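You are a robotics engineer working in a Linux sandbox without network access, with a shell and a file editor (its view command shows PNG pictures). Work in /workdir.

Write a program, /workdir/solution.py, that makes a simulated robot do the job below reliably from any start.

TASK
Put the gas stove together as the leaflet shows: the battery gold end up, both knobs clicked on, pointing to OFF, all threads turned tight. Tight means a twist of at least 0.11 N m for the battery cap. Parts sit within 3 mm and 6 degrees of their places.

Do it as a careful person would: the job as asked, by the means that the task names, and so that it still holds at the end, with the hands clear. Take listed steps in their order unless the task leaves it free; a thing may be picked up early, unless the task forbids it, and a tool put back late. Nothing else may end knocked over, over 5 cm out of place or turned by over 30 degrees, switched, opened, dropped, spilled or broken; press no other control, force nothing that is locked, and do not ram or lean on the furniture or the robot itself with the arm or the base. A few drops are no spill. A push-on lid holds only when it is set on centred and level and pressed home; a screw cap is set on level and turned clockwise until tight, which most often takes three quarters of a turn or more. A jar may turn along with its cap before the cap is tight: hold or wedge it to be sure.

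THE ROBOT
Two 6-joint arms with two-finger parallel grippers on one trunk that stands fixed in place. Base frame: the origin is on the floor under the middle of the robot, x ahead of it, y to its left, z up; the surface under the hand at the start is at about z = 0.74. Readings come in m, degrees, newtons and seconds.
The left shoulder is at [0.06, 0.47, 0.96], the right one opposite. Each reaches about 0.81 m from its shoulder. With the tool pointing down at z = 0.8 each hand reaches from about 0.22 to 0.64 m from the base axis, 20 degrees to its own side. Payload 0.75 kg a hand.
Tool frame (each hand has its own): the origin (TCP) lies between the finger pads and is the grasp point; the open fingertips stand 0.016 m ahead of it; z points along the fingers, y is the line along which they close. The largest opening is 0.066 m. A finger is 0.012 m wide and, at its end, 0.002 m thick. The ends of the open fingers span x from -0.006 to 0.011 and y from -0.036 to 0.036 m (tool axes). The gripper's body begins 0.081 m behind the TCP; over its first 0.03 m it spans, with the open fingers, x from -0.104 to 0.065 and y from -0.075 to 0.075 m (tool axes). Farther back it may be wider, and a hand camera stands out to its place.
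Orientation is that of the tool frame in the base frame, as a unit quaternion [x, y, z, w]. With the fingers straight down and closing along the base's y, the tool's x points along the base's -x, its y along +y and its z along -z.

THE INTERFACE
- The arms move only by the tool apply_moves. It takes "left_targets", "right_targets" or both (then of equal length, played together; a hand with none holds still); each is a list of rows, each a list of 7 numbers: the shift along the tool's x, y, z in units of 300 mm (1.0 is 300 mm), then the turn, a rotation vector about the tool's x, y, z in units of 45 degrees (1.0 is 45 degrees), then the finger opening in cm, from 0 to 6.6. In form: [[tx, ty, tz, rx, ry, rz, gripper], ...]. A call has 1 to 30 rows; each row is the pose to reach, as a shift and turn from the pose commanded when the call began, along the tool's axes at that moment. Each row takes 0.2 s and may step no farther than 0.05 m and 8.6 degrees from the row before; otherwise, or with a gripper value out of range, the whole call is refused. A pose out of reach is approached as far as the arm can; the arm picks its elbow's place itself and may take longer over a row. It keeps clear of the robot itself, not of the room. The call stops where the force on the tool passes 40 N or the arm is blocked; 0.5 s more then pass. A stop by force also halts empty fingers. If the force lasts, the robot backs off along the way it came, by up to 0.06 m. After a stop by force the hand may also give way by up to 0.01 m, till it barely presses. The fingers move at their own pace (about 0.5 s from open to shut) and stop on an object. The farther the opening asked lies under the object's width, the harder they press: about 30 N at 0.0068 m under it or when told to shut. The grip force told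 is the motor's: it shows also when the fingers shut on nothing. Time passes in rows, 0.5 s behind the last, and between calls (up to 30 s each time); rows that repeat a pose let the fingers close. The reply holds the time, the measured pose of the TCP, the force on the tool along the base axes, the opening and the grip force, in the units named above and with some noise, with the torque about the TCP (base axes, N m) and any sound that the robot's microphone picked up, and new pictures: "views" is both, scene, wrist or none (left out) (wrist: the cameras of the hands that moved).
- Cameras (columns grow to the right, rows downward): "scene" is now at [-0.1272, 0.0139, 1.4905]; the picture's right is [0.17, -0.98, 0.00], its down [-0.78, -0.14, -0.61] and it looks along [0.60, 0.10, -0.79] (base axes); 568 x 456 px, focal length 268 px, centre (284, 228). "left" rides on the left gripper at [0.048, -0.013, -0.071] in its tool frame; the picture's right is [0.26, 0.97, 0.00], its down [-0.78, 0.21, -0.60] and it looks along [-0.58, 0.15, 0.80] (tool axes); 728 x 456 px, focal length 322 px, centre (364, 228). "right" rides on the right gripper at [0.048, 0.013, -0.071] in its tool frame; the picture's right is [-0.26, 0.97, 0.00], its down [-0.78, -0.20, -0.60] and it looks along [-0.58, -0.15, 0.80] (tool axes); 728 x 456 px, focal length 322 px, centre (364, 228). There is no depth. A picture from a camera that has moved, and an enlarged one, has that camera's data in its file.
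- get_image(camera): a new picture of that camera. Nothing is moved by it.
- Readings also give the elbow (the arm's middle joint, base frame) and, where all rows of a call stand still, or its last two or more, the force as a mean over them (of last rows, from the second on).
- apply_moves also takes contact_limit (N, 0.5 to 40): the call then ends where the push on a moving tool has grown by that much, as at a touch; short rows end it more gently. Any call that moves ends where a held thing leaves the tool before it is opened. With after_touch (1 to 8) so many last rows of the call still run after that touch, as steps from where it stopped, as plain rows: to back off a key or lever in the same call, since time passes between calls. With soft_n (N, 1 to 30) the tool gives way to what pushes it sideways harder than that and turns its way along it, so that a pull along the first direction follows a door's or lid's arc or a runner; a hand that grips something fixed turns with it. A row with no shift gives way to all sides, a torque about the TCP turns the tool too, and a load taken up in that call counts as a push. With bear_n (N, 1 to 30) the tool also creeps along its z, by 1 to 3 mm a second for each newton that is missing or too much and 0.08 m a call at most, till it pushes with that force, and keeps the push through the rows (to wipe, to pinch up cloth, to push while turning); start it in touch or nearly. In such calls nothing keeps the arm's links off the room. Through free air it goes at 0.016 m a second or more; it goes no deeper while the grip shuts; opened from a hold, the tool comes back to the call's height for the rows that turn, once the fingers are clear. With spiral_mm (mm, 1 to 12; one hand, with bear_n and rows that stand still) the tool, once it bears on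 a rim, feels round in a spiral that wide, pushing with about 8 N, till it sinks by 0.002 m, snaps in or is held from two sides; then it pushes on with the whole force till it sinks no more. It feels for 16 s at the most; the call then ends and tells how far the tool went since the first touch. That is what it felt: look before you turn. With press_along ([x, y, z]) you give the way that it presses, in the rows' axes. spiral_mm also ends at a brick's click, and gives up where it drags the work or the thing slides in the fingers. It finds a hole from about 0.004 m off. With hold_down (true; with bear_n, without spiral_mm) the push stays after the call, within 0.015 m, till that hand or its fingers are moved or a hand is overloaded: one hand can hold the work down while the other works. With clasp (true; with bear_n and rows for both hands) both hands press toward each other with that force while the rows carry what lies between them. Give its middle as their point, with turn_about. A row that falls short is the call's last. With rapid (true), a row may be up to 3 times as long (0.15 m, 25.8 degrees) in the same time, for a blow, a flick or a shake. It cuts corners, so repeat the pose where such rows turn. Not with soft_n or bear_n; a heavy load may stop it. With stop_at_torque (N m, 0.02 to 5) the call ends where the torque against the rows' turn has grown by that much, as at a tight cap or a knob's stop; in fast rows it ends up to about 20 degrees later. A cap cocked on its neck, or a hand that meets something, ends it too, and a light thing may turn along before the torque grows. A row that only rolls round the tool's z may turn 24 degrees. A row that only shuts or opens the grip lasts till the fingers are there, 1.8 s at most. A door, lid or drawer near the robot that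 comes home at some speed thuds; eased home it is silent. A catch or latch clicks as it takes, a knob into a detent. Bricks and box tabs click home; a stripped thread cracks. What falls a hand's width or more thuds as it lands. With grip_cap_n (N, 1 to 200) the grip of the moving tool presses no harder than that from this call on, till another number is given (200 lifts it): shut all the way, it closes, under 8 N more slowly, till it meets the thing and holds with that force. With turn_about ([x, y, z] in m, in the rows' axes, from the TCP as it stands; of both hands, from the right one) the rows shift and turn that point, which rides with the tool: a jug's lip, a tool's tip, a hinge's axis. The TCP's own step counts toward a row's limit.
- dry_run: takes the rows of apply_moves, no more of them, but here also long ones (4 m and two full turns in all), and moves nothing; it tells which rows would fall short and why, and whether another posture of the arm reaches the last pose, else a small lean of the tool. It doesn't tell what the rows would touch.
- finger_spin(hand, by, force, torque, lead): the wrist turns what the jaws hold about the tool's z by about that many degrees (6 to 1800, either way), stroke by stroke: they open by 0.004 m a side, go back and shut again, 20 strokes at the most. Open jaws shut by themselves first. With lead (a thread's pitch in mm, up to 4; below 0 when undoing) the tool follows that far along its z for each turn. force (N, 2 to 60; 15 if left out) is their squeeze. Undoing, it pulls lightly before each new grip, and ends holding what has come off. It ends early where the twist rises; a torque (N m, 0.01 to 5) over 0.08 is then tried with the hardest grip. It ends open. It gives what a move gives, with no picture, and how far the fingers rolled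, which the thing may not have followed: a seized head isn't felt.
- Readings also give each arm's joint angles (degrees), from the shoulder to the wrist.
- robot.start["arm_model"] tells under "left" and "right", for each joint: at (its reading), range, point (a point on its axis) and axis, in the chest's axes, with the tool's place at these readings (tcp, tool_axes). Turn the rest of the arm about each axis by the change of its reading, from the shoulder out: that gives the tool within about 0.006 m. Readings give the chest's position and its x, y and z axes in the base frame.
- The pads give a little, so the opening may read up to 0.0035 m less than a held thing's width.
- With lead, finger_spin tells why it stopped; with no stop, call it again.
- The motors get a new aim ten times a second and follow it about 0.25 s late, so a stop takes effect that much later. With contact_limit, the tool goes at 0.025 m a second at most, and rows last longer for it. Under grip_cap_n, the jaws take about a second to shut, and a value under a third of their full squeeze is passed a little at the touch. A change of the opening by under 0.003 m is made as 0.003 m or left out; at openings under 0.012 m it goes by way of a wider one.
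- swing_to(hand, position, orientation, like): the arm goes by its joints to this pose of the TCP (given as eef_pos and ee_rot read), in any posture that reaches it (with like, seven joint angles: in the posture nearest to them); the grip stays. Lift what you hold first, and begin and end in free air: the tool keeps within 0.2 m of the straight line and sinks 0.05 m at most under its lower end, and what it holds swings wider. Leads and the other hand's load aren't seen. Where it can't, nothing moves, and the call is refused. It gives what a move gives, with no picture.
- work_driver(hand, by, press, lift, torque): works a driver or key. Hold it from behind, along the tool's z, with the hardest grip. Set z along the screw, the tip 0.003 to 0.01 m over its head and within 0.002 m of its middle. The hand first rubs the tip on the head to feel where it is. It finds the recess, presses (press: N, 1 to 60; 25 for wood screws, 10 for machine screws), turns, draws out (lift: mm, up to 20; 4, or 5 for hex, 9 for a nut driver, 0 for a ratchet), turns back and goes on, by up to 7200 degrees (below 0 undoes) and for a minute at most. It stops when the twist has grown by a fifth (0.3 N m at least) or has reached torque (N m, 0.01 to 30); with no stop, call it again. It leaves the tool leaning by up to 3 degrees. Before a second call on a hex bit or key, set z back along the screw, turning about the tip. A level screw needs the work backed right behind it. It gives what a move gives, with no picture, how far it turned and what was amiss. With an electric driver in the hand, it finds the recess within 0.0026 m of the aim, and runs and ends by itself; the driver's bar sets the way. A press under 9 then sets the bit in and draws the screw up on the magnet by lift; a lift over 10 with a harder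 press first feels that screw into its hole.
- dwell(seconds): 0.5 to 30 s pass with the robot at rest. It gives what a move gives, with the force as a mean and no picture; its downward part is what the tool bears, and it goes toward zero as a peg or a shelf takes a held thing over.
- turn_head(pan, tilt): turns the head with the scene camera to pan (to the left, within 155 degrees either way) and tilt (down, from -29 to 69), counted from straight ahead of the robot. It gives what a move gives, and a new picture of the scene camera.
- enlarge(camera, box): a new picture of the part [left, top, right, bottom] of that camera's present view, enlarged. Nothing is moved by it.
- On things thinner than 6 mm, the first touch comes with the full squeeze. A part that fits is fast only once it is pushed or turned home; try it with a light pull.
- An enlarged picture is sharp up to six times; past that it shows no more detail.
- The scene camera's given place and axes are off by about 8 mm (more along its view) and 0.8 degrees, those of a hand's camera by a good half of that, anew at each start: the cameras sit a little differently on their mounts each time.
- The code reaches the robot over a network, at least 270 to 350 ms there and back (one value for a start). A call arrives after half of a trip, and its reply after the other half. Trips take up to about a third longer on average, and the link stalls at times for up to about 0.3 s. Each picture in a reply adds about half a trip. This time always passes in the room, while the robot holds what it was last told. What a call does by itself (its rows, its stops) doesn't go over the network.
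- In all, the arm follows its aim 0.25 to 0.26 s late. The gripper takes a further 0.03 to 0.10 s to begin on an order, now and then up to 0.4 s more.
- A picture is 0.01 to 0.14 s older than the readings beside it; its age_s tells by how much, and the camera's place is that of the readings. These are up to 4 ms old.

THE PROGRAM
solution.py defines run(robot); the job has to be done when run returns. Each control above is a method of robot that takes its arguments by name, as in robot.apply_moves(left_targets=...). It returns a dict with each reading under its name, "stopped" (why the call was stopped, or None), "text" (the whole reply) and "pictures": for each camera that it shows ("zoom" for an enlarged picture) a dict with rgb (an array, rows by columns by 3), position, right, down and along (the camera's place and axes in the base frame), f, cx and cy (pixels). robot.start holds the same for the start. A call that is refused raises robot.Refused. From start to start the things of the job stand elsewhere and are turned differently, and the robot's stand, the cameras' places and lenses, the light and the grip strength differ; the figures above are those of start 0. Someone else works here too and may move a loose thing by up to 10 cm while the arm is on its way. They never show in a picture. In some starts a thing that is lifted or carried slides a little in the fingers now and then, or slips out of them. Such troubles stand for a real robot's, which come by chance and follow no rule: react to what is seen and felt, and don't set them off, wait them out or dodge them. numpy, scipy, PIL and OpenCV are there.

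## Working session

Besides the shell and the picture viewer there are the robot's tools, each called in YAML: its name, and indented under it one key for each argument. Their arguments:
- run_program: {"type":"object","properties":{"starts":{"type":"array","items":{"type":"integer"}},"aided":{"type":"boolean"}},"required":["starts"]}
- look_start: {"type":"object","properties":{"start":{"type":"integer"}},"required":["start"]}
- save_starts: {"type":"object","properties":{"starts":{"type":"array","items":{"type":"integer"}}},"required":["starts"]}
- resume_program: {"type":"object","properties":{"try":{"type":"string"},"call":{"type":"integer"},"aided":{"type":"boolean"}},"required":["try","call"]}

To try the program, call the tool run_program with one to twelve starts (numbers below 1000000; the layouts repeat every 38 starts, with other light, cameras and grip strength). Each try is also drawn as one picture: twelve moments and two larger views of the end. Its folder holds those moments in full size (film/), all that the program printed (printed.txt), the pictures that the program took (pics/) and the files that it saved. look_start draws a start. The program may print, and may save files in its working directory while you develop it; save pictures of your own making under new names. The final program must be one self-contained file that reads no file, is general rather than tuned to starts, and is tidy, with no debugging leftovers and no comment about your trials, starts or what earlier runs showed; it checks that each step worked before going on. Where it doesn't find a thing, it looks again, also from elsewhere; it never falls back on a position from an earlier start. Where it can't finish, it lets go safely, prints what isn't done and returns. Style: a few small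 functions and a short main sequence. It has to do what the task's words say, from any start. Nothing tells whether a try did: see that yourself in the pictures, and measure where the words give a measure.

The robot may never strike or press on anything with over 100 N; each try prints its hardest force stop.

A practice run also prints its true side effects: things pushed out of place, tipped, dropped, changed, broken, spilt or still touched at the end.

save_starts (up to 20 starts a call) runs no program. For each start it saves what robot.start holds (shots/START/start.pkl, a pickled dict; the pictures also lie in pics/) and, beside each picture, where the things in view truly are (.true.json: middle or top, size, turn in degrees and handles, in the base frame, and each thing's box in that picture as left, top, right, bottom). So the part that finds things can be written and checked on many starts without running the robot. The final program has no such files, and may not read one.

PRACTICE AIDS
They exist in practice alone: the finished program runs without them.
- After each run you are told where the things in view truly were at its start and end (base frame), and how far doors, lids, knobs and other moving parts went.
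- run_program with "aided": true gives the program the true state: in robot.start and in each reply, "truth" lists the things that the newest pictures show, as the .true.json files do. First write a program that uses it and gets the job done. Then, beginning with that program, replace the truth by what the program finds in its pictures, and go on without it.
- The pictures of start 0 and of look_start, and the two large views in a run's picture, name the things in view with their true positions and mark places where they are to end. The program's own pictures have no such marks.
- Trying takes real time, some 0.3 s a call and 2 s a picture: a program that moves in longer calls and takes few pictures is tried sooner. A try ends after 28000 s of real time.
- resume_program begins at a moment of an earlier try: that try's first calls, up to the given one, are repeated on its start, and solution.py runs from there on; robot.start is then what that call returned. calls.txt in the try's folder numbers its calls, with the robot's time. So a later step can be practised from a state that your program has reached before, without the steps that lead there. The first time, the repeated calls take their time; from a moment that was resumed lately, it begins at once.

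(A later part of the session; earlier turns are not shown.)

View /workdir/pics/a.png

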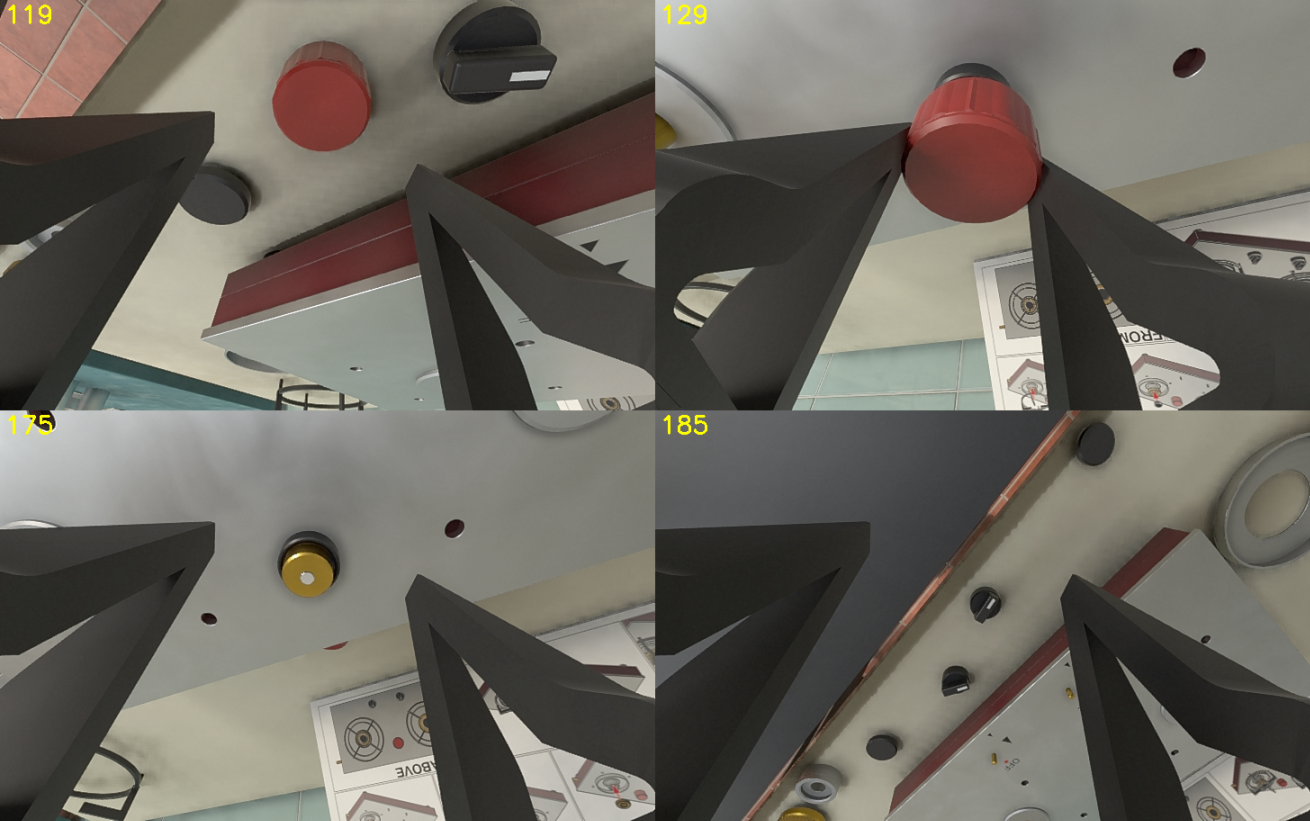

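resume_program:
  try: "032_start221"
  call: 125
  aided: true

```text
start 221: the program ran to its end; ended at 217 s after 3 calls; force stops 0; side effects: none; picture: runs/033_start221/film.png
truly, at the start (base frame, m): drip ring middle [0.525, -0.285, 0.748], turned 0.0 degrees; large burner base middle [0.243, -0.215, 0.752], turned -158.0 degrees; large flame ring middle [0.266, -0.321, 0.749], turned -106.0 degrees; large burner cap middle [0.278, -0.097, 0.748], turned -108.0 degrees; pan support middle [0.725, -0.352, 0.772], turned -106.0 degrees; drip ring middle [0.422, 0.446, 0.748], turned -101.0 degrees; small burner base middle [0.321, 0.62, 0.752], turned -111.0 degrees; small flame ring middle [0.272, 0.49, 0.749], turned -57.0 degrees; small burner cap middle [0.226, 0.351, 0.748], turned 145.0 degrees; pan support middle [0.659, 0.567, 0.772], turned 168.0 degrees; igniter battery middle [0.265, 0.231, 0.765], turned 104.0 degrees; stove knob middle [0.29, 0.059, 0.754], turned -32.0 degrees; stove knob middle [0.25, 0.165, 0.754], turned 8.0 degrees; battery cap middle [0.266, -0.004, 0.752], turned -81.0 degrees; gas stove middle [0.465, 0.089, 0.785], turned -90.0 degrees
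truly, at the end (base frame, m): drip ring middle [0.525, -0.285, 0.748], turned 0.0 degrees; large burner base middle [0.243, -0.215, 0.752], turned -158.0 degrees; large flame ring middle [0.266, -0.321, 0.749], turned -106.0 degrees; large burner cap middle [0.278, -0.097, 0.748], turned -108.0 degrees; pan support middle [0.725, -0.352, 0.772], turned -106.0 degrees; drip ring middle [0.422, 0.446, 0.748], turned -101.0 degrees; small burner base middle [0.321, 0.62, 0.752], turned -111.0 degrees; small flame ring middle [0.272, 0.49, 0.749], turned -57.0 degrees; small burner cap middle [0.226, 0.351, 0.748], turned 145.0 degrees; stove knob middle [0.29, 0.059, 0.754], turned -32.0 degrees; stove knob middle [0.25, 0.165, 0.754], turned 8.0 degrees; battery cap middle [0.526, 0.107, 0.83], turned -79.0 degrees; gas stove middle [0.465, 0.089, 0.785], turned -90.0 degrees; stove leaflet middle [0.818, 0.221, 0.873], turned -88.0 degrees
t: 215.1
left_eef_pos: [0.5349, 0.1043, 0.8342]
left_ee_rot: [0.191, 0.978, -0.013, 0.077]
left_wrist_force: [-4.8, 4.5, 1.6]
left_wrist_torque: [0.02, 0.12, -0.05]
left_width: 0.0612
left_grip_force: 0.1
left_joint angles: [38.5, 53.2, 0.0, 48.5, -2.9, 69.8, 17.2]
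left_elbow: [0.276, 0.2978, 1.0921]
right_eef_pos: [0.3089, -0.4684, 1.128]
right_ee_rot: [0.005, 1.0, 0.0, 0.013]
right_wrist_force: [0.1, -0.1, -0.1]
right_wrist_torque: [0.0, 0.02, -0.02]
right_width: 0.0659
right_grip_force: 0.0
right_joint angles: [0.4, -20.4, 0.0, 97.8, 0.0, 101.2, 1.0]
right_elbow: [0.0109, -0.4699, 1.262]
left joints allow a turn about the tool's z of: [190.0, -150.0]
chest position: [-0.0002, 0.0, 0.96]
chest axes: [[1.0, 0.0, 0.0], [0.0, 1.0, 0.0], [0.0, 0.0, 1.0]]
head pan, tilt: [11.1, 57.4]
left {'name': 'igniter battery', 'centre': [0.535, 0.099, 0.805], 'size': [0.026, 0.026, 0.05], 'yaw': 163.0, 'tilt': 0, 'foot_top_z': [0.78, 0.83]}
left {'name': 'battery cap', 'centre': [0.526, 0.107, 0.83], 'size': [0.041, 0.041, 0.024], 'yaw': -79.0, 'tilt': 32, 'foot_top_z': [0.805, 0.855]}
left {'name': 'gas stove', 'centre': [0.465, 0.089, 0.785], 'size': [0.522, 0.27, 0.09], 'yaw': -90.0, 'tilt': 0, 'foot_top_z': [0.74, 0.83]}
scene {'name': 'battery cap', 'centre': [0.526, 0.107, 0.83], 'size': [0.041, 0.041, 0.024], 'yaw': -79.0, 'tilt': 32, 'foot_top_z': [0.805, 0.855]}
scene {'name': 'gas stove', 'centre': [0.465, 0.089, 0.785], 'size': [0.522, 0.27, 0.09], 'yaw': -90.0, 'tilt': 0, 'foot_top_z': [0.74, 0.83]}
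```

resume_program:
  try: "032_start221"
  call: 110
  aided: true

```text
start 221: the program ran to its end; ended at 183 s after 3 calls; force stops 0; side effects: gs lid is still touched; picture: runs/034_start221/film.png
truly, at the start (base frame, m): drip ring middle [0.525, -0.285, 0.748], turned 0.0 degrees; large burner base middle [0.243, -0.215, 0.752], turned -158.0 degrees; large flame ring middle [0.266, -0.321, 0.749], turned -106.0 degrees; large burner cap middle [0.278, -0.097, 0.748], turned -108.0 degrees; pan support middle [0.725, -0.352, 0.772], turned -106.0 degrees; drip ring middle [0.422, 0.446, 0.748], turned -101.0 degrees; small burner base middle [0.321, 0.62, 0.752], turned -111.0 degrees; small flame ring middle [0.272, 0.49, 0.749], turned -57.0 degrees; small burner cap middle [0.226, 0.351, 0.748], turned 145.0 degrees; pan support middle [0.659, 0.567, 0.772], turned 168.0 degrees; igniter battery middle [0.265, 0.231, 0.765], turned 104.0 degrees; stove knob middle [0.29, 0.059, 0.754], turned -32.0 degrees; stove knob middle [0.25, 0.165, 0.754], turned 8.0 degrees; battery cap middle [0.266, -0.004, 0.752], turned -81.0 degrees; gas stove middle [0.465, 0.089, 0.785], turned -90.0 degrees
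truly, at the end (base frame, m): drip ring middle [0.525, -0.285, 0.748], turned 0.0 degrees; large burner base middle [0.243, -0.215, 0.752], turned -158.0 degrees; large flame ring middle [0.266, -0.321, 0.749], turned -106.0 degrees; large burner cap middle [0.278, -0.097, 0.748], turned -108.0 degrees; pan support middle [0.725, -0.352, 0.772], turned -106.0 degrees; drip ring middle [0.422, 0.446, 0.748], turned -101.0 degrees; small burner base middle [0.321, 0.62, 0.752], turned -111.0 degrees; small flame ring middle [0.272, 0.49, 0.749], turned -57.0 degrees; small burner cap middle [0.226, 0.351, 0.748], turned 145.0 degrees; pan support middle [0.659, 0.567, 0.772], turned 168.0 degrees; igniter battery middle [0.535, 0.1, 0.805], turned 170.0 degrees; stove knob middle [0.29, 0.059, 0.754], turned -32.0 degrees; stove knob middle [0.25, 0.165, 0.754], turned 8.0 degrees; battery cap middle [0.523, 0.11, 0.844], turned -67.0 degrees; gas stove middle [0.465, 0.089, 0.785], turned -90.0 degrees; stove leaflet middle [0.818, 0.221, 0.873], turned -88.0 degrees
t: 181.6
left_eef_pos: [0.5262, 0.1106, 0.8583]
left_ee_rot: [0.315, 0.949, -0.01, 0.003]
left_wrist_force: [-6.7, 6.2, 4.7]
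left_wrist_torque: [-0.14, -0.09, 0.01]
left_width: 0.0393
left_grip_force: 32.9
left_joint angles: [37.3, 58.2, 0.0, 33.5, 1.0, 87.5, 0.5]
left_elbow: [0.288, 0.2958, 1.0671]
right_eef_pos: [0.3089, -0.4684, 1.128]
right_ee_rot: [0.005, 1.0, 0.0, 0.013]
right_wrist_force: [0.1, 0.0, -0.1]
right_wrist_torque: [0.0, 0.02, -0.03]
right_width: 0.0659
right_grip_force: 0.0
right_joint angles: [0.4, -20.5, 0.0, 97.8, 0.0, 101.2, 1.0]
right_elbow: [0.0109, -0.4699, 1.262]
left joints allow a turn about the tool's z of: [170.0, -170.0]
chest position: [-0.0002, 0.0, 0.96]
chest axes: [[1.0, 0.0, 0.0], [0.0, 1.0, 0.0], [0.0, 0.0, 1.0]]
head pan, tilt: [11.1, 57.4]
left {'name': 'igniter battery', 'centre': [0.535, 0.1, 0.806], 'size': [0.026, 0.026, 0.05], 'yaw': 170.0, 'tilt': 3, 'foot_top_z': [0.78, 0.831]}
left {'name': 'battery cap', 'centre': [0.523, 0.11, 0.844], 'size': [0.041, 0.041, 0.024], 'yaw': -67.0, 'tilt': 5, 'foot_top_z': [0.83, 0.858]}
left {'name': 'gas stove', 'centre': [0.465, 0.089, 0.785], 'size': [0.522, 0.27, 0.09], 'yaw': -90.0, 'tilt': 0, 'foot_top_z': [0.74, 0.83]}
scene {'name': 'battery cap', 'centre': [0.523, 0.11, 0.844], 'size': [0.041, 0.041, 0.024], 'yaw': -67.0, 'tilt': 5, 'foot_top_z': [0.829, 0.858]}
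scene {'name': 'gas stove', 'centre': [0.465, 0.089, 0.785], 'size': [0.522, 0.27, 0.09], 'yaw': -90.0, 'tilt': 0, 'foot_top_z': [0.74, 0.83]}
```

resume_program:
  try: "032_start221"
  call: 114
  aided: true

```text
start 221: the program ran to its end; ended at 191 s after 3 calls; force stops 0; side effects: gs lid is still touched; picture: runs/035_start221/film.png
truly, at the start (base frame, m): drip ring middle [0.525, -0.285, 0.748], turned 0.0 degrees; large burner base middle [0.243, -0.215, 0.752], turned -158.0 degrees; large flame ring middle [0.266, -0.321, 0.749], turned -106.0 degrees; large burner cap middle [0.278, -0.097, 0.748], turned -108.0 degrees; pan support middle [0.725, -0.352, 0.772], turned -106.0 degrees; drip ring middle [0.422, 0.446, 0.748], turned -101.0 degrees; small burner base middle [0.321, 0.62, 0.752], turned -111.0 degrees; small flame ring middle [0.272, 0.49, 0.749], turned -57.0 degrees; small burner cap middle [0.226, 0.351, 0.748], turned 145.0 degrees; pan support middle [0.659, 0.567, 0.772], turned 168.0 degrees; igniter battery middle [0.265, 0.231, 0.765], turned 104.0 degrees; stove knob middle [0.29, 0.059, 0.754], turned -32.0 degrees; stove knob middle [0.25, 0.165, 0.754], turned 8.0 degrees; battery cap middle [0.266, -0.004, 0.752], turned -81.0 degrees; gas stove middle [0.465, 0.089, 0.785], turned -90.0 degrees
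truly, at the end (base frame, m): drip ring middle [0.525, -0.285, 0.748], turned 0.0 degrees; large burner base middle [0.243, -0.215, 0.752], turned -158.0 degrees; large flame ring middle [0.266, -0.321, 0.749], turned -106.0 degrees; large burner cap middle [0.278, -0.097, 0.748], turned -108.0 degrees; pan support middle [0.725, -0.352, 0.772], turned -106.0 degrees; drip ring middle [0.422, 0.446, 0.748], turned -101.0 degrees; small burner base middle [0.321, 0.62, 0.752], turned -111.0 degrees; small flame ring middle [0.272, 0.49, 0.749], turned -57.0 degrees; small burner cap middle [0.226, 0.351, 0.748], turned 145.0 degrees; pan support middle [0.659, 0.567, 0.772], turned 168.0 degrees; stove knob middle [0.29, 0.059, 0.754], turned -32.0 degrees; stove knob middle [0.25, 0.165, 0.754], turned 8.0 degrees; battery cap middle [0.525, 0.107, 0.832], turned -66.0 degrees; gas stove middle [0.465, 0.089, 0.785], turned -90.0 degrees; stove leaflet middle [0.818, 0.221, 0.873], turned -88.0 degrees
t: 189.3
left_eef_pos: [0.5273, 0.1077, 0.8448]
left_ee_rot: [0.317, 0.949, -0.011, 0.003]
left_wrist_force: [-3.5, 2.8, 8.7]
left_wrist_torque: [0.07, 0.04, 0.06]
left_width: 0.0393
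left_grip_force: 32.6
left_joint angles: [37.5, 59.9, 0.0, 32.9, 1.1, 86.5, 0.5]
left_elbow: [0.29, 0.2938, 1.0591]
right_eef_pos: [0.3089, -0.4684, 1.128]
right_ee_rot: [0.005, 1.0, 0.0, 0.013]
right_wrist_force: [0.1, 0.0, -0.1]
right_wrist_torque: [0.0, 0.01, -0.02]
right_width: 0.0659
right_grip_force: 0.0
right_joint angles: [0.4, -20.4, 0.0, 97.8, 0.0, 101.2, 1.0]
right_elbow: [0.0109, -0.4699, 1.262]
left joints allow a turn about the tool's z of: [170.0, -170.0]
chest position: [-0.0004, 0.0, 0.96]
chest axes: [[1.0, 0.0, 0.0002], [0.0, 1.0, 0.0], [-0.0002, 0.0, 1.0]]
head pan, tilt: [11.1, 57.4]
left {'name': 'battery cap', 'centre': [0.525, 0.107, 0.832], 'size': [0.041, 0.041, 0.024], 'yaw': -66.0, 'tilt': 26, 'foot_top_z': [0.81, 0.855]}
left {'name': 'gas stove', 'centre': [0.465, 0.089, 0.785], 'size': [0.522, 0.27, 0.09], 'yaw': -90.0, 'tilt': 0, 'foot_top_z': [0.74, 0.83]}
scene {'name': 'battery cap', 'centre': [0.525, 0.107, 0.832], 'size': [0.041, 0.041, 0.024], 'yaw': -66.0, 'tilt': 26, 'foot_top_z': [0.81, 0.855]}
scene {'name': 'gas stove', 'centre': [0.465, 0.089, 0.785], 'size': [0.522, 0.27, 0.09], 'yaw': -90.0, 'tilt': 0, 'foot_top_z': [0.74, 0.83]}
```

```bash
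cd /workdir && cat src/2_shapes.py
```

```text
# ---------------------------------------------------------------- shapes

def circle(x, y, z, r, n=24, sign=0):
    """Edge samples: point, tangent, and 1 if the outside is known to be the brighter side."""
    a = (np.arange(n) + 0.5) * 2 * np.pi / n
    c, s, o = np.cos(a), np.sin(a), np.ones(n)
    return np.stack([x + r * c, y + r * s, z * o, -s, c, 0 * o, sign * o], 1)


def line(a, b, n):
    a, b = np.array(a, float), np.array(b, float)
    points = a + (b - a) * (np.arange(n)[:, None] + 0.5) / n
    return np.hstack([points, np.tile([*(b - a) / norm(b - a), 0], (n, 1))])


def moved(T, edges):
    return np.hstack([carry(T, edges[:, :3]), edges[:, 3:6] @ T[:3, :3].T, edges[:, 6:]])


class Shape:
    """A solid made of turned profiles (x, y, [(r, z), ...]) and boxes (heading, low corner, high corner), in mm."""

    def __init__(self, profiles, boxes=()):
        self.profiles = [(np.array([x, y]) / 1000, np.array(corners) / 1000) for x, y, corners in profiles]
        self.boxes = [(turn("z", angle), np.array(low) / 1000, np.array(high) / 1000) for angle, low, high in boxes]
        self.sections, edges = [], []
        for centre, corners in self.profiles:
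            section = cv2.fillPoly(np.zeros((400, 400), np.uint8), [np.int32(corners * 4000 + 0.5)], 1)
            self.sections.append(cv2.erode(section, np.ones((3, 3))))
            edges += [circle(*centre, z, r, int(8 + 1200 * r)) for r, z in corners if r > 0]
        for frame, low, high in self.boxes:
            for a in itertools.product(*zip(low, high)):
                for k in np.flatnonzero((a == low) & (high - low > 0.007)):
                    ends = carry(frame, [a, np.where(np.arange(3) == k, high, a)])
                    edges.append(line(*ends, int(400 * (high - low)[k]) + 1))
        self.edges = np.vstack(edges)
        self.radius, self.height = norm(self.edges[:, :2], axis=1).max(), self.edges[:, 2].max()
        self.wide = bool(self.radius > 0.05)

    def holds(self, points):
        inside = np.zeros(points.shape[:-1], bool)
        for (centre, _), section in zip(self.profiles, self.sections):
            r, z = norm(points[..., :2] - centre, axis=-1), points[..., 2]
            inside |= (section[tuple(np.clip(np.int32(np.array([z, r]) * 4000 + 0.5), 0, 399))] > 0) & (z > 0)
        for frame, low, high in self.boxes:
            local = points @ frame[:3, :3]
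            inside |= ((local > low + 0.0003) & (local < high - 0.0003)).all(-1)
        return inside

    def outline(self, eye, floor=-1.0):
        """The edges that are seen from the eye; the last column marks those against the background."""
        edges = [self.edges]
        for centre, corners in self.profiles:
            way = eye[:2] - centre
            for (r, low), (above, high) in zip(corners, np.roll(corners, -1, 0)):
                for side in (1, -1) * int(r == above and high > low + 0.003):
                    a = np.arctan2(way[1], way[0]) + side * np.arccos(min(r / norm(way), 1))
                    x, y = centre + r * np.array([np.cos(a), np.sin(a)])
                    edges.append(line((x, y, low), (x, y, high), int(400 * (high - low)) + 1))
        edges = np.vstack(edges)
        edges = edges[edges[:, 2] >= floor]
        ray = (eye - edges[:, :3]) / norm(eye - edges[:, :3], axis=1, keepdims=True)
        steps = np.geomspace(0.001, 1.6 * self.radius + self.height, 22)[:, None, None]
        seen = ~self.holds(edges[:, :3] + steps * ray).any(0)
        edges, ray = edges[seen], ray[seen]
        return np.column_stack([edges, ~self.holds(edges[:, :3] - steps * ray).any(0)])

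    def resting(self, azimuth=0.0, tip=0.0, spin=0.0):
        """The pose at which it rests on the origin, spun about its axis and then tipped towards the azimuth."""
        T = turn("z", azimuth) @ turn("y", tip) @ turn("z", spin)
        return shift(*-T[:2, 2] * self.height / 2, -carry(T, self.edges[:, :3])[:, 2].min()) @ T

    def bounds(self, T):
        """The middle, the radius and the top of an upright cylinder round it at the pose T."""
        middle, up, half = T[:3, 3] + T[:3, 2] * self.height / 2, abs(T[2, 2]), self.height / 2
        out = np.sqrt(max(1 - up ** 2, 0))
        return middle, min(self.radius + out * half, np.hypot(self.radius, half)), middle[2] + up * half + out * self.radius


def turned(*corners):
    return Shape([(0, 0, corners)])


def base_shape(r, recess):
    return turned((10.6, 0), (r, 0), (r, 24), (recess + 1.5, 24), (recess, 22.3), (recess, 17.2), (10.6, 17))


def flame_shape(r, spigot):
    return turned((12.5, 0), (spigot, 0), (spigot, 6.3), (r, 6.3), (r, 15.2), (r - 2, 17.5), (14, 17.5), (12.5, 16))


def cap_shape(r):
    return turned((0, 0), (11.9, 0), (11.9, 6.5), (r, 6.5), (r, 13.7), (r - 2, 16), (0, 16))


NECK_WALL = (13.5, 0), (16.45, 0), (16.45, 9), (15.45, 10), (14.2, 10), (13.5, 9.3)
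NECK, LOADED_NECK = turned(*NECK_WALL), Shape([(0, 0, NECK_WALL), (0, 0, [(0, 0), (12.9, 0), (12.9, 18), (12, 19), (0, 19)])])
JET = turned((0, 0), (33, 0), (33, 2.3), (31, 4.2), (10, 4.2), (10, 18.2), (7.8, 20.3), (2.3, 20.3), (2.3, 10), (0, 10))
BASES = base_shape(28.8, 21.8), base_shape(23.4, 17.3)
FLAMES = flame_shape(36, 21.2), flame_shape(27.8, 16.7)
CAPS = cap_shape(21.8), cap_shape(17.2)
BATTERY = turned((0, 0), (12, 0), (12.9, 1), (12.9, 33), (12.9, 48), (12, 49), (3.3, 49), (3.3, 50), (0, 50))
LID = turned((0, 21), (17, 21), (17, 0), (20.25, 0), (20.25, 22.3), (18.8, 24), (0, 24))
DRIP = turned((34.2, 0.3), (66, 0.7), (66, 15.6), (63.2, 15.6), (63, 3), (34.2, 2.5))
KNOB = Shape([(0, 0, [(0, 0), (18, 0), (18, 13), (16.3, 15.3), (0, 15.3)])],
             [(0, (-16.3, -5.5, 15), (16.3, 5.5, 27)), (0, (4, -1.55, 27), (16, 1.55, 27.6))])
SUPPORT = Shape([(0, 0, [(79.5, 17), (84.5, 17), (84.5, 23), (79.5, 23)])]
                + [(x, y, [(0, 0), (3, 0), (3, 17), (0, 17)]) for x, y in ((82, 0), (0, 82), (-82, 0), (0, -82))],
                [(a, (r, -2.5, low), (86.7, 2.5, high)) for a in (0, 90, 180, 270)
                 for r, low, high in ((77.3, 23, 52), (30.3, 52, 63.7))])

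# Where and how the fingers take a part, in its own frame: the direction of the hand, the place along and across it,
# the lowest and highest level gripped, the width there, the opening to come with, how much worse than the best hold
# it is, the tilts that the hand may have, and how far it is rolled about its fingers.
TILTS = (-45, -30, -15, 0, 10, 20, 30, 38, 45, 52, 60)
SIDEWAYS, FROM_BELOW = (-90, 75, 90, 105), (-135, -120, 120, 135, 150, 180)
Hold = namedtuple("Hold", "angle along across low high width opening cost tilts bank", defaults=[0, TILTS, 0])
# paint: a colour and the radius and height at which it shows; period: the turn after which a part looks the same.
# Heights over the hob: where the part meets its seat, how far the hand lowers it, and where it sits in the end.
# onto: the shape that it goes onto, and that one's height over the hob; sunk: how much of it is hidden in the seat.
Kind = namedtuple("Kind", "shape paint period holds entry rest seat onto sunk", defaults=[None, 0])


def holds_across(width, low, high, *below):
    """Holds across a round part: from above, from the side and, at the levels given for that, from below."""
    hold, middle = Hold(0, 0, 0, low, high, width, min(width + 0.02, OPEN)), (low + high) / 2
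    return ([hold, hold._replace(low=middle - 0.012, high=middle + 0.012, tilts=SIDEWAYS)]
            + [hold._replace(low=low, high=high, tilts=FROM_BELOW) for low, high in below])


def holds_by_faces(radius, low, high):
    """Holds, this far from the axis, on the two faces of a round part that lies on its side."""
    middle, width = (low + high) / 2, high - low
    return [Hold(0, -radius, 0, middle - 0.012, middle + 0.012, width, min(width + 0.018, OPEN), 3, [90], bank) for bank in (90, -90)]


BATTERY_HOLDS = (holds_across(0.026, 0.032, 0.048)
                 + [Hold(0, 0, 0, low, low + 0.012, 0.026, 0.036, 2, (-115, -90, -65, 65, 90, 115)) for low in (0.002, 0.036)]
                 + holds_by_faces(0, 0, 0.05))
DRIP_HOLDS = [Hold(0, 0, across, 0.0055, 0.016, 0.003, 0.023) for across in (0.0645, -0.0645)]
SUPPORT_HOLDS = ([Hold(0, along, 0, 0.051, 0.064, 0.005, 0.025, cost) for along, cost in ((-0.042, 0), (0.042, 0.5), (-0.07, 2))]
                 + [Hold(0, -0.078, 0, 0.051, 0.064, 0.005, 0.025, 3, range(24, 61, 4))])
FLAME_HOLDS = ([Hold(0, 0, across, 0.007, 0.017, 0.025, 0.036, 0, TILTS[1:7]) for across in (0.023, -0.023)]
               + [Hold(0, 0, 0, 0, 0.0055, 0.0424, 0.062, 0, FROM_BELOW)] + holds_by_faces(0.031, 0.0063, 0.0175))
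KNOB_HOLDS = ([Hold(angle, 0, 0, 0.0165, 0.027, 0.0106, 0.026) for angle in (0, 180)]
              + [hold._replace(angle=angle, cost=2, tilts=tilts) for angle in range(0, 360, 45) for hold, tilts in
                 zip(holds_across(0.0356, 0.004, 0.014, (0.002, 0.012)), ((-45, 0, 20, 45), (-90, 90), (-135, 135)))])
KINDS = {
    "battery": Kind(BATTERY, ("brass", 0.008, 0.049), 0, BATTERY_HOLDS, 0.012, -0.016, -0.03, (NECK, 0), 0.042),
    "battery cap": Kind(LID, ("red", 0.012, 0.024), 0,
                        holds_across(0.041, 0.008, 0.022, (0, 0.014)) + holds_by_faces(0.016, 0, 0.024),
                        0.014, 0.004, 0, (LOADED_NECK, 0)),
    "drip ring": Kind(DRIP, ("grey", 0.045, 0.003), 0, DRIP_HOLDS, 0.004, 0, 0, (JET, 0)),
    "large base": Kind(BASES[0], ("grey", 0.026, 0.024), 0,
                       holds_across(0.0576, 0.01, 0.024, (0, 0.014)) + holds_by_faces(0.024, 0, 0.024),
                       0.02, 0.004, 0.004, (JET, 0)),
    "small base": Kind(BASES[1], ("grey", 0.021, 0.024), 0,
                       holds_across(0.0468, 0.01, 0.024, (0, 0.014)) + holds_by_faces(0.019, 0, 0.024),
                       0.02, 0.004, 0.004, (JET, 0)),
    "large flame ring": Kind(FLAMES[0], ("brass", 0.024, 0.0175), 0, FLAME_HOLDS, 0.0278, 0.0212, 0.0212, None, 0.0066),
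    "small flame ring": Kind(FLAMES[1], ("brass", 0.02, 0.0175), 0,
                             holds_across(0.056, 0.005, 0.016, (0.0065, 0.0145)) + holds_by_faces(0.015, 0, 0.0175),
                             0.0278, 0.0212, 0.0212, (BASES[1], 0.004), 0.0066),
    "large burner cap": Kind(CAPS[0], ("black", 0.012, 0.016), 0,
                             holds_across(0.044, 0.0075, 0.015, (0.0065, 0.013)) + holds_by_faces(0.008, 0, 0.016),
                             0.0387, 0.032, 0.032, (FLAMES[0], 0.0212), 0.0067),
    "small burner cap": Kind(CAPS[1], ("black", 0.01, 0.016), 0,
                             holds_across(0.035, 0.0075, 0.015, (0.0065, 0.013)) + holds_by_faces(0.008, 0, 0.016),
                             0.0387, 0.032, 0.032, (FLAMES[1], 0.0212), 0.0067),
    "pan support": Kind(SUPPORT, ("black", 0.082, 0.021), 90, SUPPORT_HOLDS, 0, -0.007, -0.007, None, 0.007),
    "knob": Kind(KNOB, ("black", 0.012, 0.015), 360, KNOB_HOLDS, 0.013, 0.0015, 0),
}

# The stove, from the middle of its top: x away from the robot, y to the left.
WELL, BURNERS, STEMS = (0.07, 0), [(0.025, 0.135), (0.025, -0.135)], [(-0.1002, 0.0617), (-0.1002, -0.0617)]
HOLES = np.array([(x + i, y + j, 0) for x, y in BURNERS for i, j in grid((0.058, -0.058), (0.058, -0.058))])
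STOVE_EDGES = np.vstack([circle(*hole, 0.00433, 16, 1) for hole in HOLES]
                        + [circle(x + 0.021, y, 0, 0.0026, 8) for x, y in STEMS]
                        + [line((0.135, y, 0), (-0.135, y, 0), 24) for y in (0.25, -0.25)]
                        + [line((0.135, 0.25, 0), (0.135, -0.25, 0), 40)])
STOVE_EDGES = np.pad(STOVE_EDGES, ((0, 0), (0, 1)))
LEAFLET = np.array([(0, 0.21, 0), (0.15, 0.21, 0.265), (0.15, -0.21, 0.265), (0, -0.21, 0)])   # its corners, from its foot
STEPS = ([("battery", WELL), ("battery cap", WELL)] + [("drip ring", place) for place in BURNERS]
         + [(f"{size} {name}", place) for name in ("base", "flame ring", "burner cap")
            for size, place in zip(("large", "small"), BURNERS)]
         + [("pan support", place) for place in BURNERS] + [("knob", place) for place in STEMS])


def placed(shape, point, eye):
    """The outline of a shape that stands at the point."""
    return moved(shift(*point), shape.outline(eye - point))


def bare_hob(eye):
    return np.vstack([STOVE_EDGES] + [placed(shape, (*place, 0), eye) for shape, place in zip((NECK, JET, JET), (WELL, *BURNERS))])


def finger(width, side, backs):
    """Corners of a finger's cross sections at these distances behind its tip, in the tool's frame."""
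    return np.array([(x, side * (width / 2 + y), 0.016 - back) for back in backs
                     for x in (-0.001 - 0.356 * back, 0.0088 + 0.204 * back) for y in (0, 0.0021 + 0.425 * back)])


def finger_edges(side):
    tip, base = finger(OPEN, side, [0]), finger(OPEN, side, [0.04])
    return np.vstack([line(tip[3], base[3], 20), line(tip[0], base[0] + [0, side * 0.0039, 0], 20),
                      line(tip[0], tip[2], 8)])


HAND_BODY = np.vstack([grid((-0.035, 0, 0.035), np.linspace(-0.075, 0.075, 7), [-0.081]),
                       grid((-0.104, -0.07, 0.065), (-0.025, 0, 0.025), [-0.081]),
                       grid([0.062], (-0.025, 0, 0.025), [-0.062]),
                       grid((-0.1, 0.06), (-0.05, 0.05), (-0.13, -0.2))])


def hand_points(width):
    return np.vstack([HAND_BODY] + [finger(width, side, np.arange(0.007, 0.08, 0.014)) for side in (1, -1)])
```

resume_program:
  try: "032_start221"
  call: 107
  aided: true

```text
start 221: the program ran to its end; ended at 178 s after 3 calls; force stops 0; side effects: gs lid is still touched; picture: runs/036_start221/film.png
truly, at the start (base frame, m): drip ring middle [0.525, -0.285, 0.748], turned 0.0 degrees; large burner base middle [0.243, -0.215, 0.752], turned -158.0 degrees; large flame ring middle [0.266, -0.321, 0.749], turned -106.0 degrees; large burner cap middle [0.278, -0.097, 0.748], turned -108.0 degrees; pan support middle [0.725, -0.352, 0.772], turned -106.0 degrees; drip ring middle [0.422, 0.446, 0.748], turned -101.0 degrees; small burner base middle [0.321, 0.62, 0.752], turned -111.0 degrees; small flame ring middle [0.272, 0.49, 0.749], turned -57.0 degrees; small burner cap middle [0.226, 0.351, 0.748], turned 145.0 degrees; pan support middle [0.659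, 0.567, 0.772], turned 168.0 degrees; igniter battery middle [0.265, 0.231, 0.765], turned 104.0 degrees; stove knob middle [0.29, 0.059, 0.754], turned -32.0 degrees; stove knob middle [0.25, 0.165, 0.754], turned 8.0 degrees; battery cap middle [0.266, -0.004, 0.752], turned -81.0 degrees; gas stove middle [0.465, 0.089, 0.785], turned -90.0 degrees
truly, at the end (base frame, m): drip ring middle [0.525, -0.285, 0.748], turned 0.0 degrees; large burner base middle [0.243, -0.215, 0.752], turned -158.0 degrees; large flame ring middle [0.266, -0.321, 0.749], turned -106.0 degrees; large burner cap middle [0.278, -0.097, 0.748], turned -108.0 degrees; pan support middle [0.725, -0.352, 0.772], turned -106.0 degrees; drip ring middle [0.422, 0.446, 0.748], turned -101.0 degrees; small burner base middle [0.321, 0.62, 0.752], turned -111.0 degrees; small flame ring middle [0.272, 0.49, 0.749], turned -57.0 degrees; small burner cap middle [0.226, 0.351, 0.748], turned 145.0 degrees; igniter battery middle [0.534, 0.1, 0.805], turned 170.0 degrees; stove knob middle [0.29, 0.059, 0.754], turned -32.0 degrees; stove knob middle [0.25, 0.165, 0.754], turned 8.0 degrees; battery cap middle [0.536, 0.102, 0.845], turned -68.0 degrees; gas stove middle [0.465, 0.089, 0.785], turned -90.0 degrees; stove leaflet middle [0.818, 0.221, 0.873], turned -88.0 degrees
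taken
left {'name': 'igniter battery', 'centre': [0.534, 0.1, 0.805], 'size': [0.026, 0.026, 0.05], 'yaw': 170.0, 'tilt': 0, 'foot_top_z': [0.78, 0.83]}
left {'name': 'battery cap', 'centre': [0.536, 0.102, 0.845], 'size': [0.041, 0.041, 0.024], 'yaw': -68.0, 'tilt': 1, 'foot_top_z': [0.832, 0.857]}
left {'name': 'gas stove', 'centre': [0.465, 0.089, 0.785], 'size': [0.522, 0.27, 0.09], 'yaw': -90.0, 'tilt': 0, 'foot_top_z': [0.74, 0.83]}
scene {'name': 'battery cap', 'centre': [0.536, 0.102, 0.845], 'size': [0.041, 0.041, 0.024], 'yaw': -68.0, 'tilt': 1, 'foot_top_z': [0.832, 0.857]}
scene {'name': 'gas stove', 'centre': [0.465, 0.089, 0.785], 'size': [0.522, 0.27, 0.09], 'yaw': -90.0, 'tilt': 0, 'foot_top_z': [0.74, 0.83]}
```

resume_program:
  try: "032_start221"
  call: 108
  aided: true

```text
start 221: the program ran to its end; ended at 180 s after 3 calls; force stops 0; side effects: gs lid is still touched; picture: runs/037_start221/film.png
truly, at the start (base frame, m): drip ring middle [0.525, -0.285, 0.748], turned 0.0 degrees; large burner base middle [0.243, -0.215, 0.752], turned -158.0 degrees; large flame ring middle [0.266, -0.321, 0.749], turned -106.0 degrees; large burner cap middle [0.278, -0.097, 0.748], turned -108.0 degrees; pan support middle [0.725, -0.352, 0.772], turned -106.0 degrees; drip ring middle [0.422, 0.446, 0.748], turned -101.0 degrees; small burner base middle [0.321, 0.62, 0.752], turned -111.0 degrees; small flame ring middle [0.272, 0.49, 0.749], turned -57.0 degrees; small burner cap middle [0.226, 0.351, 0.748], turned 145.0 degrees; pan support middle [0.659, 0.567, 0.772], turned 168.0 degrees; igniter battery middle [0.265, 0.231, 0.765], turned 104.0 degrees; stove knob middle [0.29, 0.059, 0.754], turned -32.0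 degrees; stove knob middle [0.25, 0.165, 0.754], turned 8.0 degrees; battery cap middle [0.266, -0.004, 0.752], turned -81.0 degrees; gas stove middle [0.465, 0.089, 0.785], turned -90.0 degrees
truly, at the end (base frame, m): drip ring middle [0.525, -0.285, 0.748], turned 0.0 degrees; large burner base middle [0.243, -0.215, 0.752], turned -158.0 degrees; large flame ring middle [0.266, -0.321, 0.749], turned -106.0 degrees; large burner cap middle [0.278, -0.097, 0.748], turned -108.0 degrees; pan support middle [0.725, -0.352, 0.772], turned -106.0 degrees; drip ring middle [0.422, 0.446, 0.748], turned -101.0 degrees; small burner base middle [0.321, 0.62, 0.752], turned -111.0 degrees; small flame ring middle [0.272, 0.49, 0.749], turned -57.0 degrees; small burner cap middle [0.226, 0.351, 0.748], turned 145.0 degrees; pan support middle [0.659, 0.567, 0.772], turned 168.0 degrees; igniter battery middle [0.534, 0.1, 0.805], turned 170.0 degrees; stove knob middle [0.29, 0.059, 0.754], turned -32.0 degrees; stove knob middle [0.25, 0.165, 0.754], turned 8.0 degrees; battery cap middle [0.524, 0.11, 0.843], turned -68.0 degrees; gas stove middle [0.465, 0.089, 0.785], turned -90.0 degrees; stove leaflet middle [0.818, 0.221, 0.873], turned -88.0 degrees
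t: 178.7
left_eef_pos: [0.5276, 0.1106, 0.8572]
left_ee_rot: [0.316, 0.949, -0.01, 0.002]
left_wrist_force: [9.3, -6.8, 0.4]
left_wrist_torque: [-0.11, -0.15, 0.0]
left_width: 0.0393
left_grip_force: 32.9
left_joint angles: [37.2, 59.0, 0.0, 32.2, 1.0, 88.2, 0.4]
left_elbow: [0.289, 0.2958, 1.0631]
right_eef_pos: [0.3089, -0.4684, 1.128]
right_ee_rot: [0.005, 1.0, 0.0, 0.013]
right_wrist_force: [0.1, 0.0, -0.1]
right_wrist_torque: [0.0, 0.02, -0.03]
right_width: 0.0659
right_grip_force: 0.0
right_joint angles: [0.4, -20.5, 0.0, 97.8, 0.0, 101.2, 1.0]
right_elbow: [0.0109, -0.4699, 1.262]
left joints allow a turn about the tool's z of: [170.0, -170.0]
chest position: [-0.0002, -0.0001, 0.96]
chest axes: [[1.0, 0.0, 0.0], [0.0, 1.0, 0.0001], [0.0, -0.0001, 1.0]]
head pan, tilt: [11.1, 57.4]
left {'name': 'battery cap', 'centre': [0.524, 0.11, 0.843], 'size': [0.041, 0.041, 0.024], 'yaw': -68.0, 'tilt': 5, 'foot_top_z': [0.828, 0.857]}
left {'name': 'gas stove', 'centre': [0.465, 0.089, 0.785], 'size': [0.522, 0.27, 0.09], 'yaw': -90.0, 'tilt': 0, 'foot_top_z': [0.74, 0.83]}
scene {'name': 'battery cap', 'centre': [0.524, 0.11, 0.843], 'size': [0.041, 0.041, 0.024], 'yaw': -68.0, 'tilt': 5, 'foot_top_z': [0.829, 0.857]}
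scene {'name': 'gas stove', 'centre': [0.465, 0.089, 0.785], 'size': [0.522, 0.27, 0.09], 'yaw': -90.0, 'tilt': 0, 'foot_top_z': [0.74, 0.83]}
```

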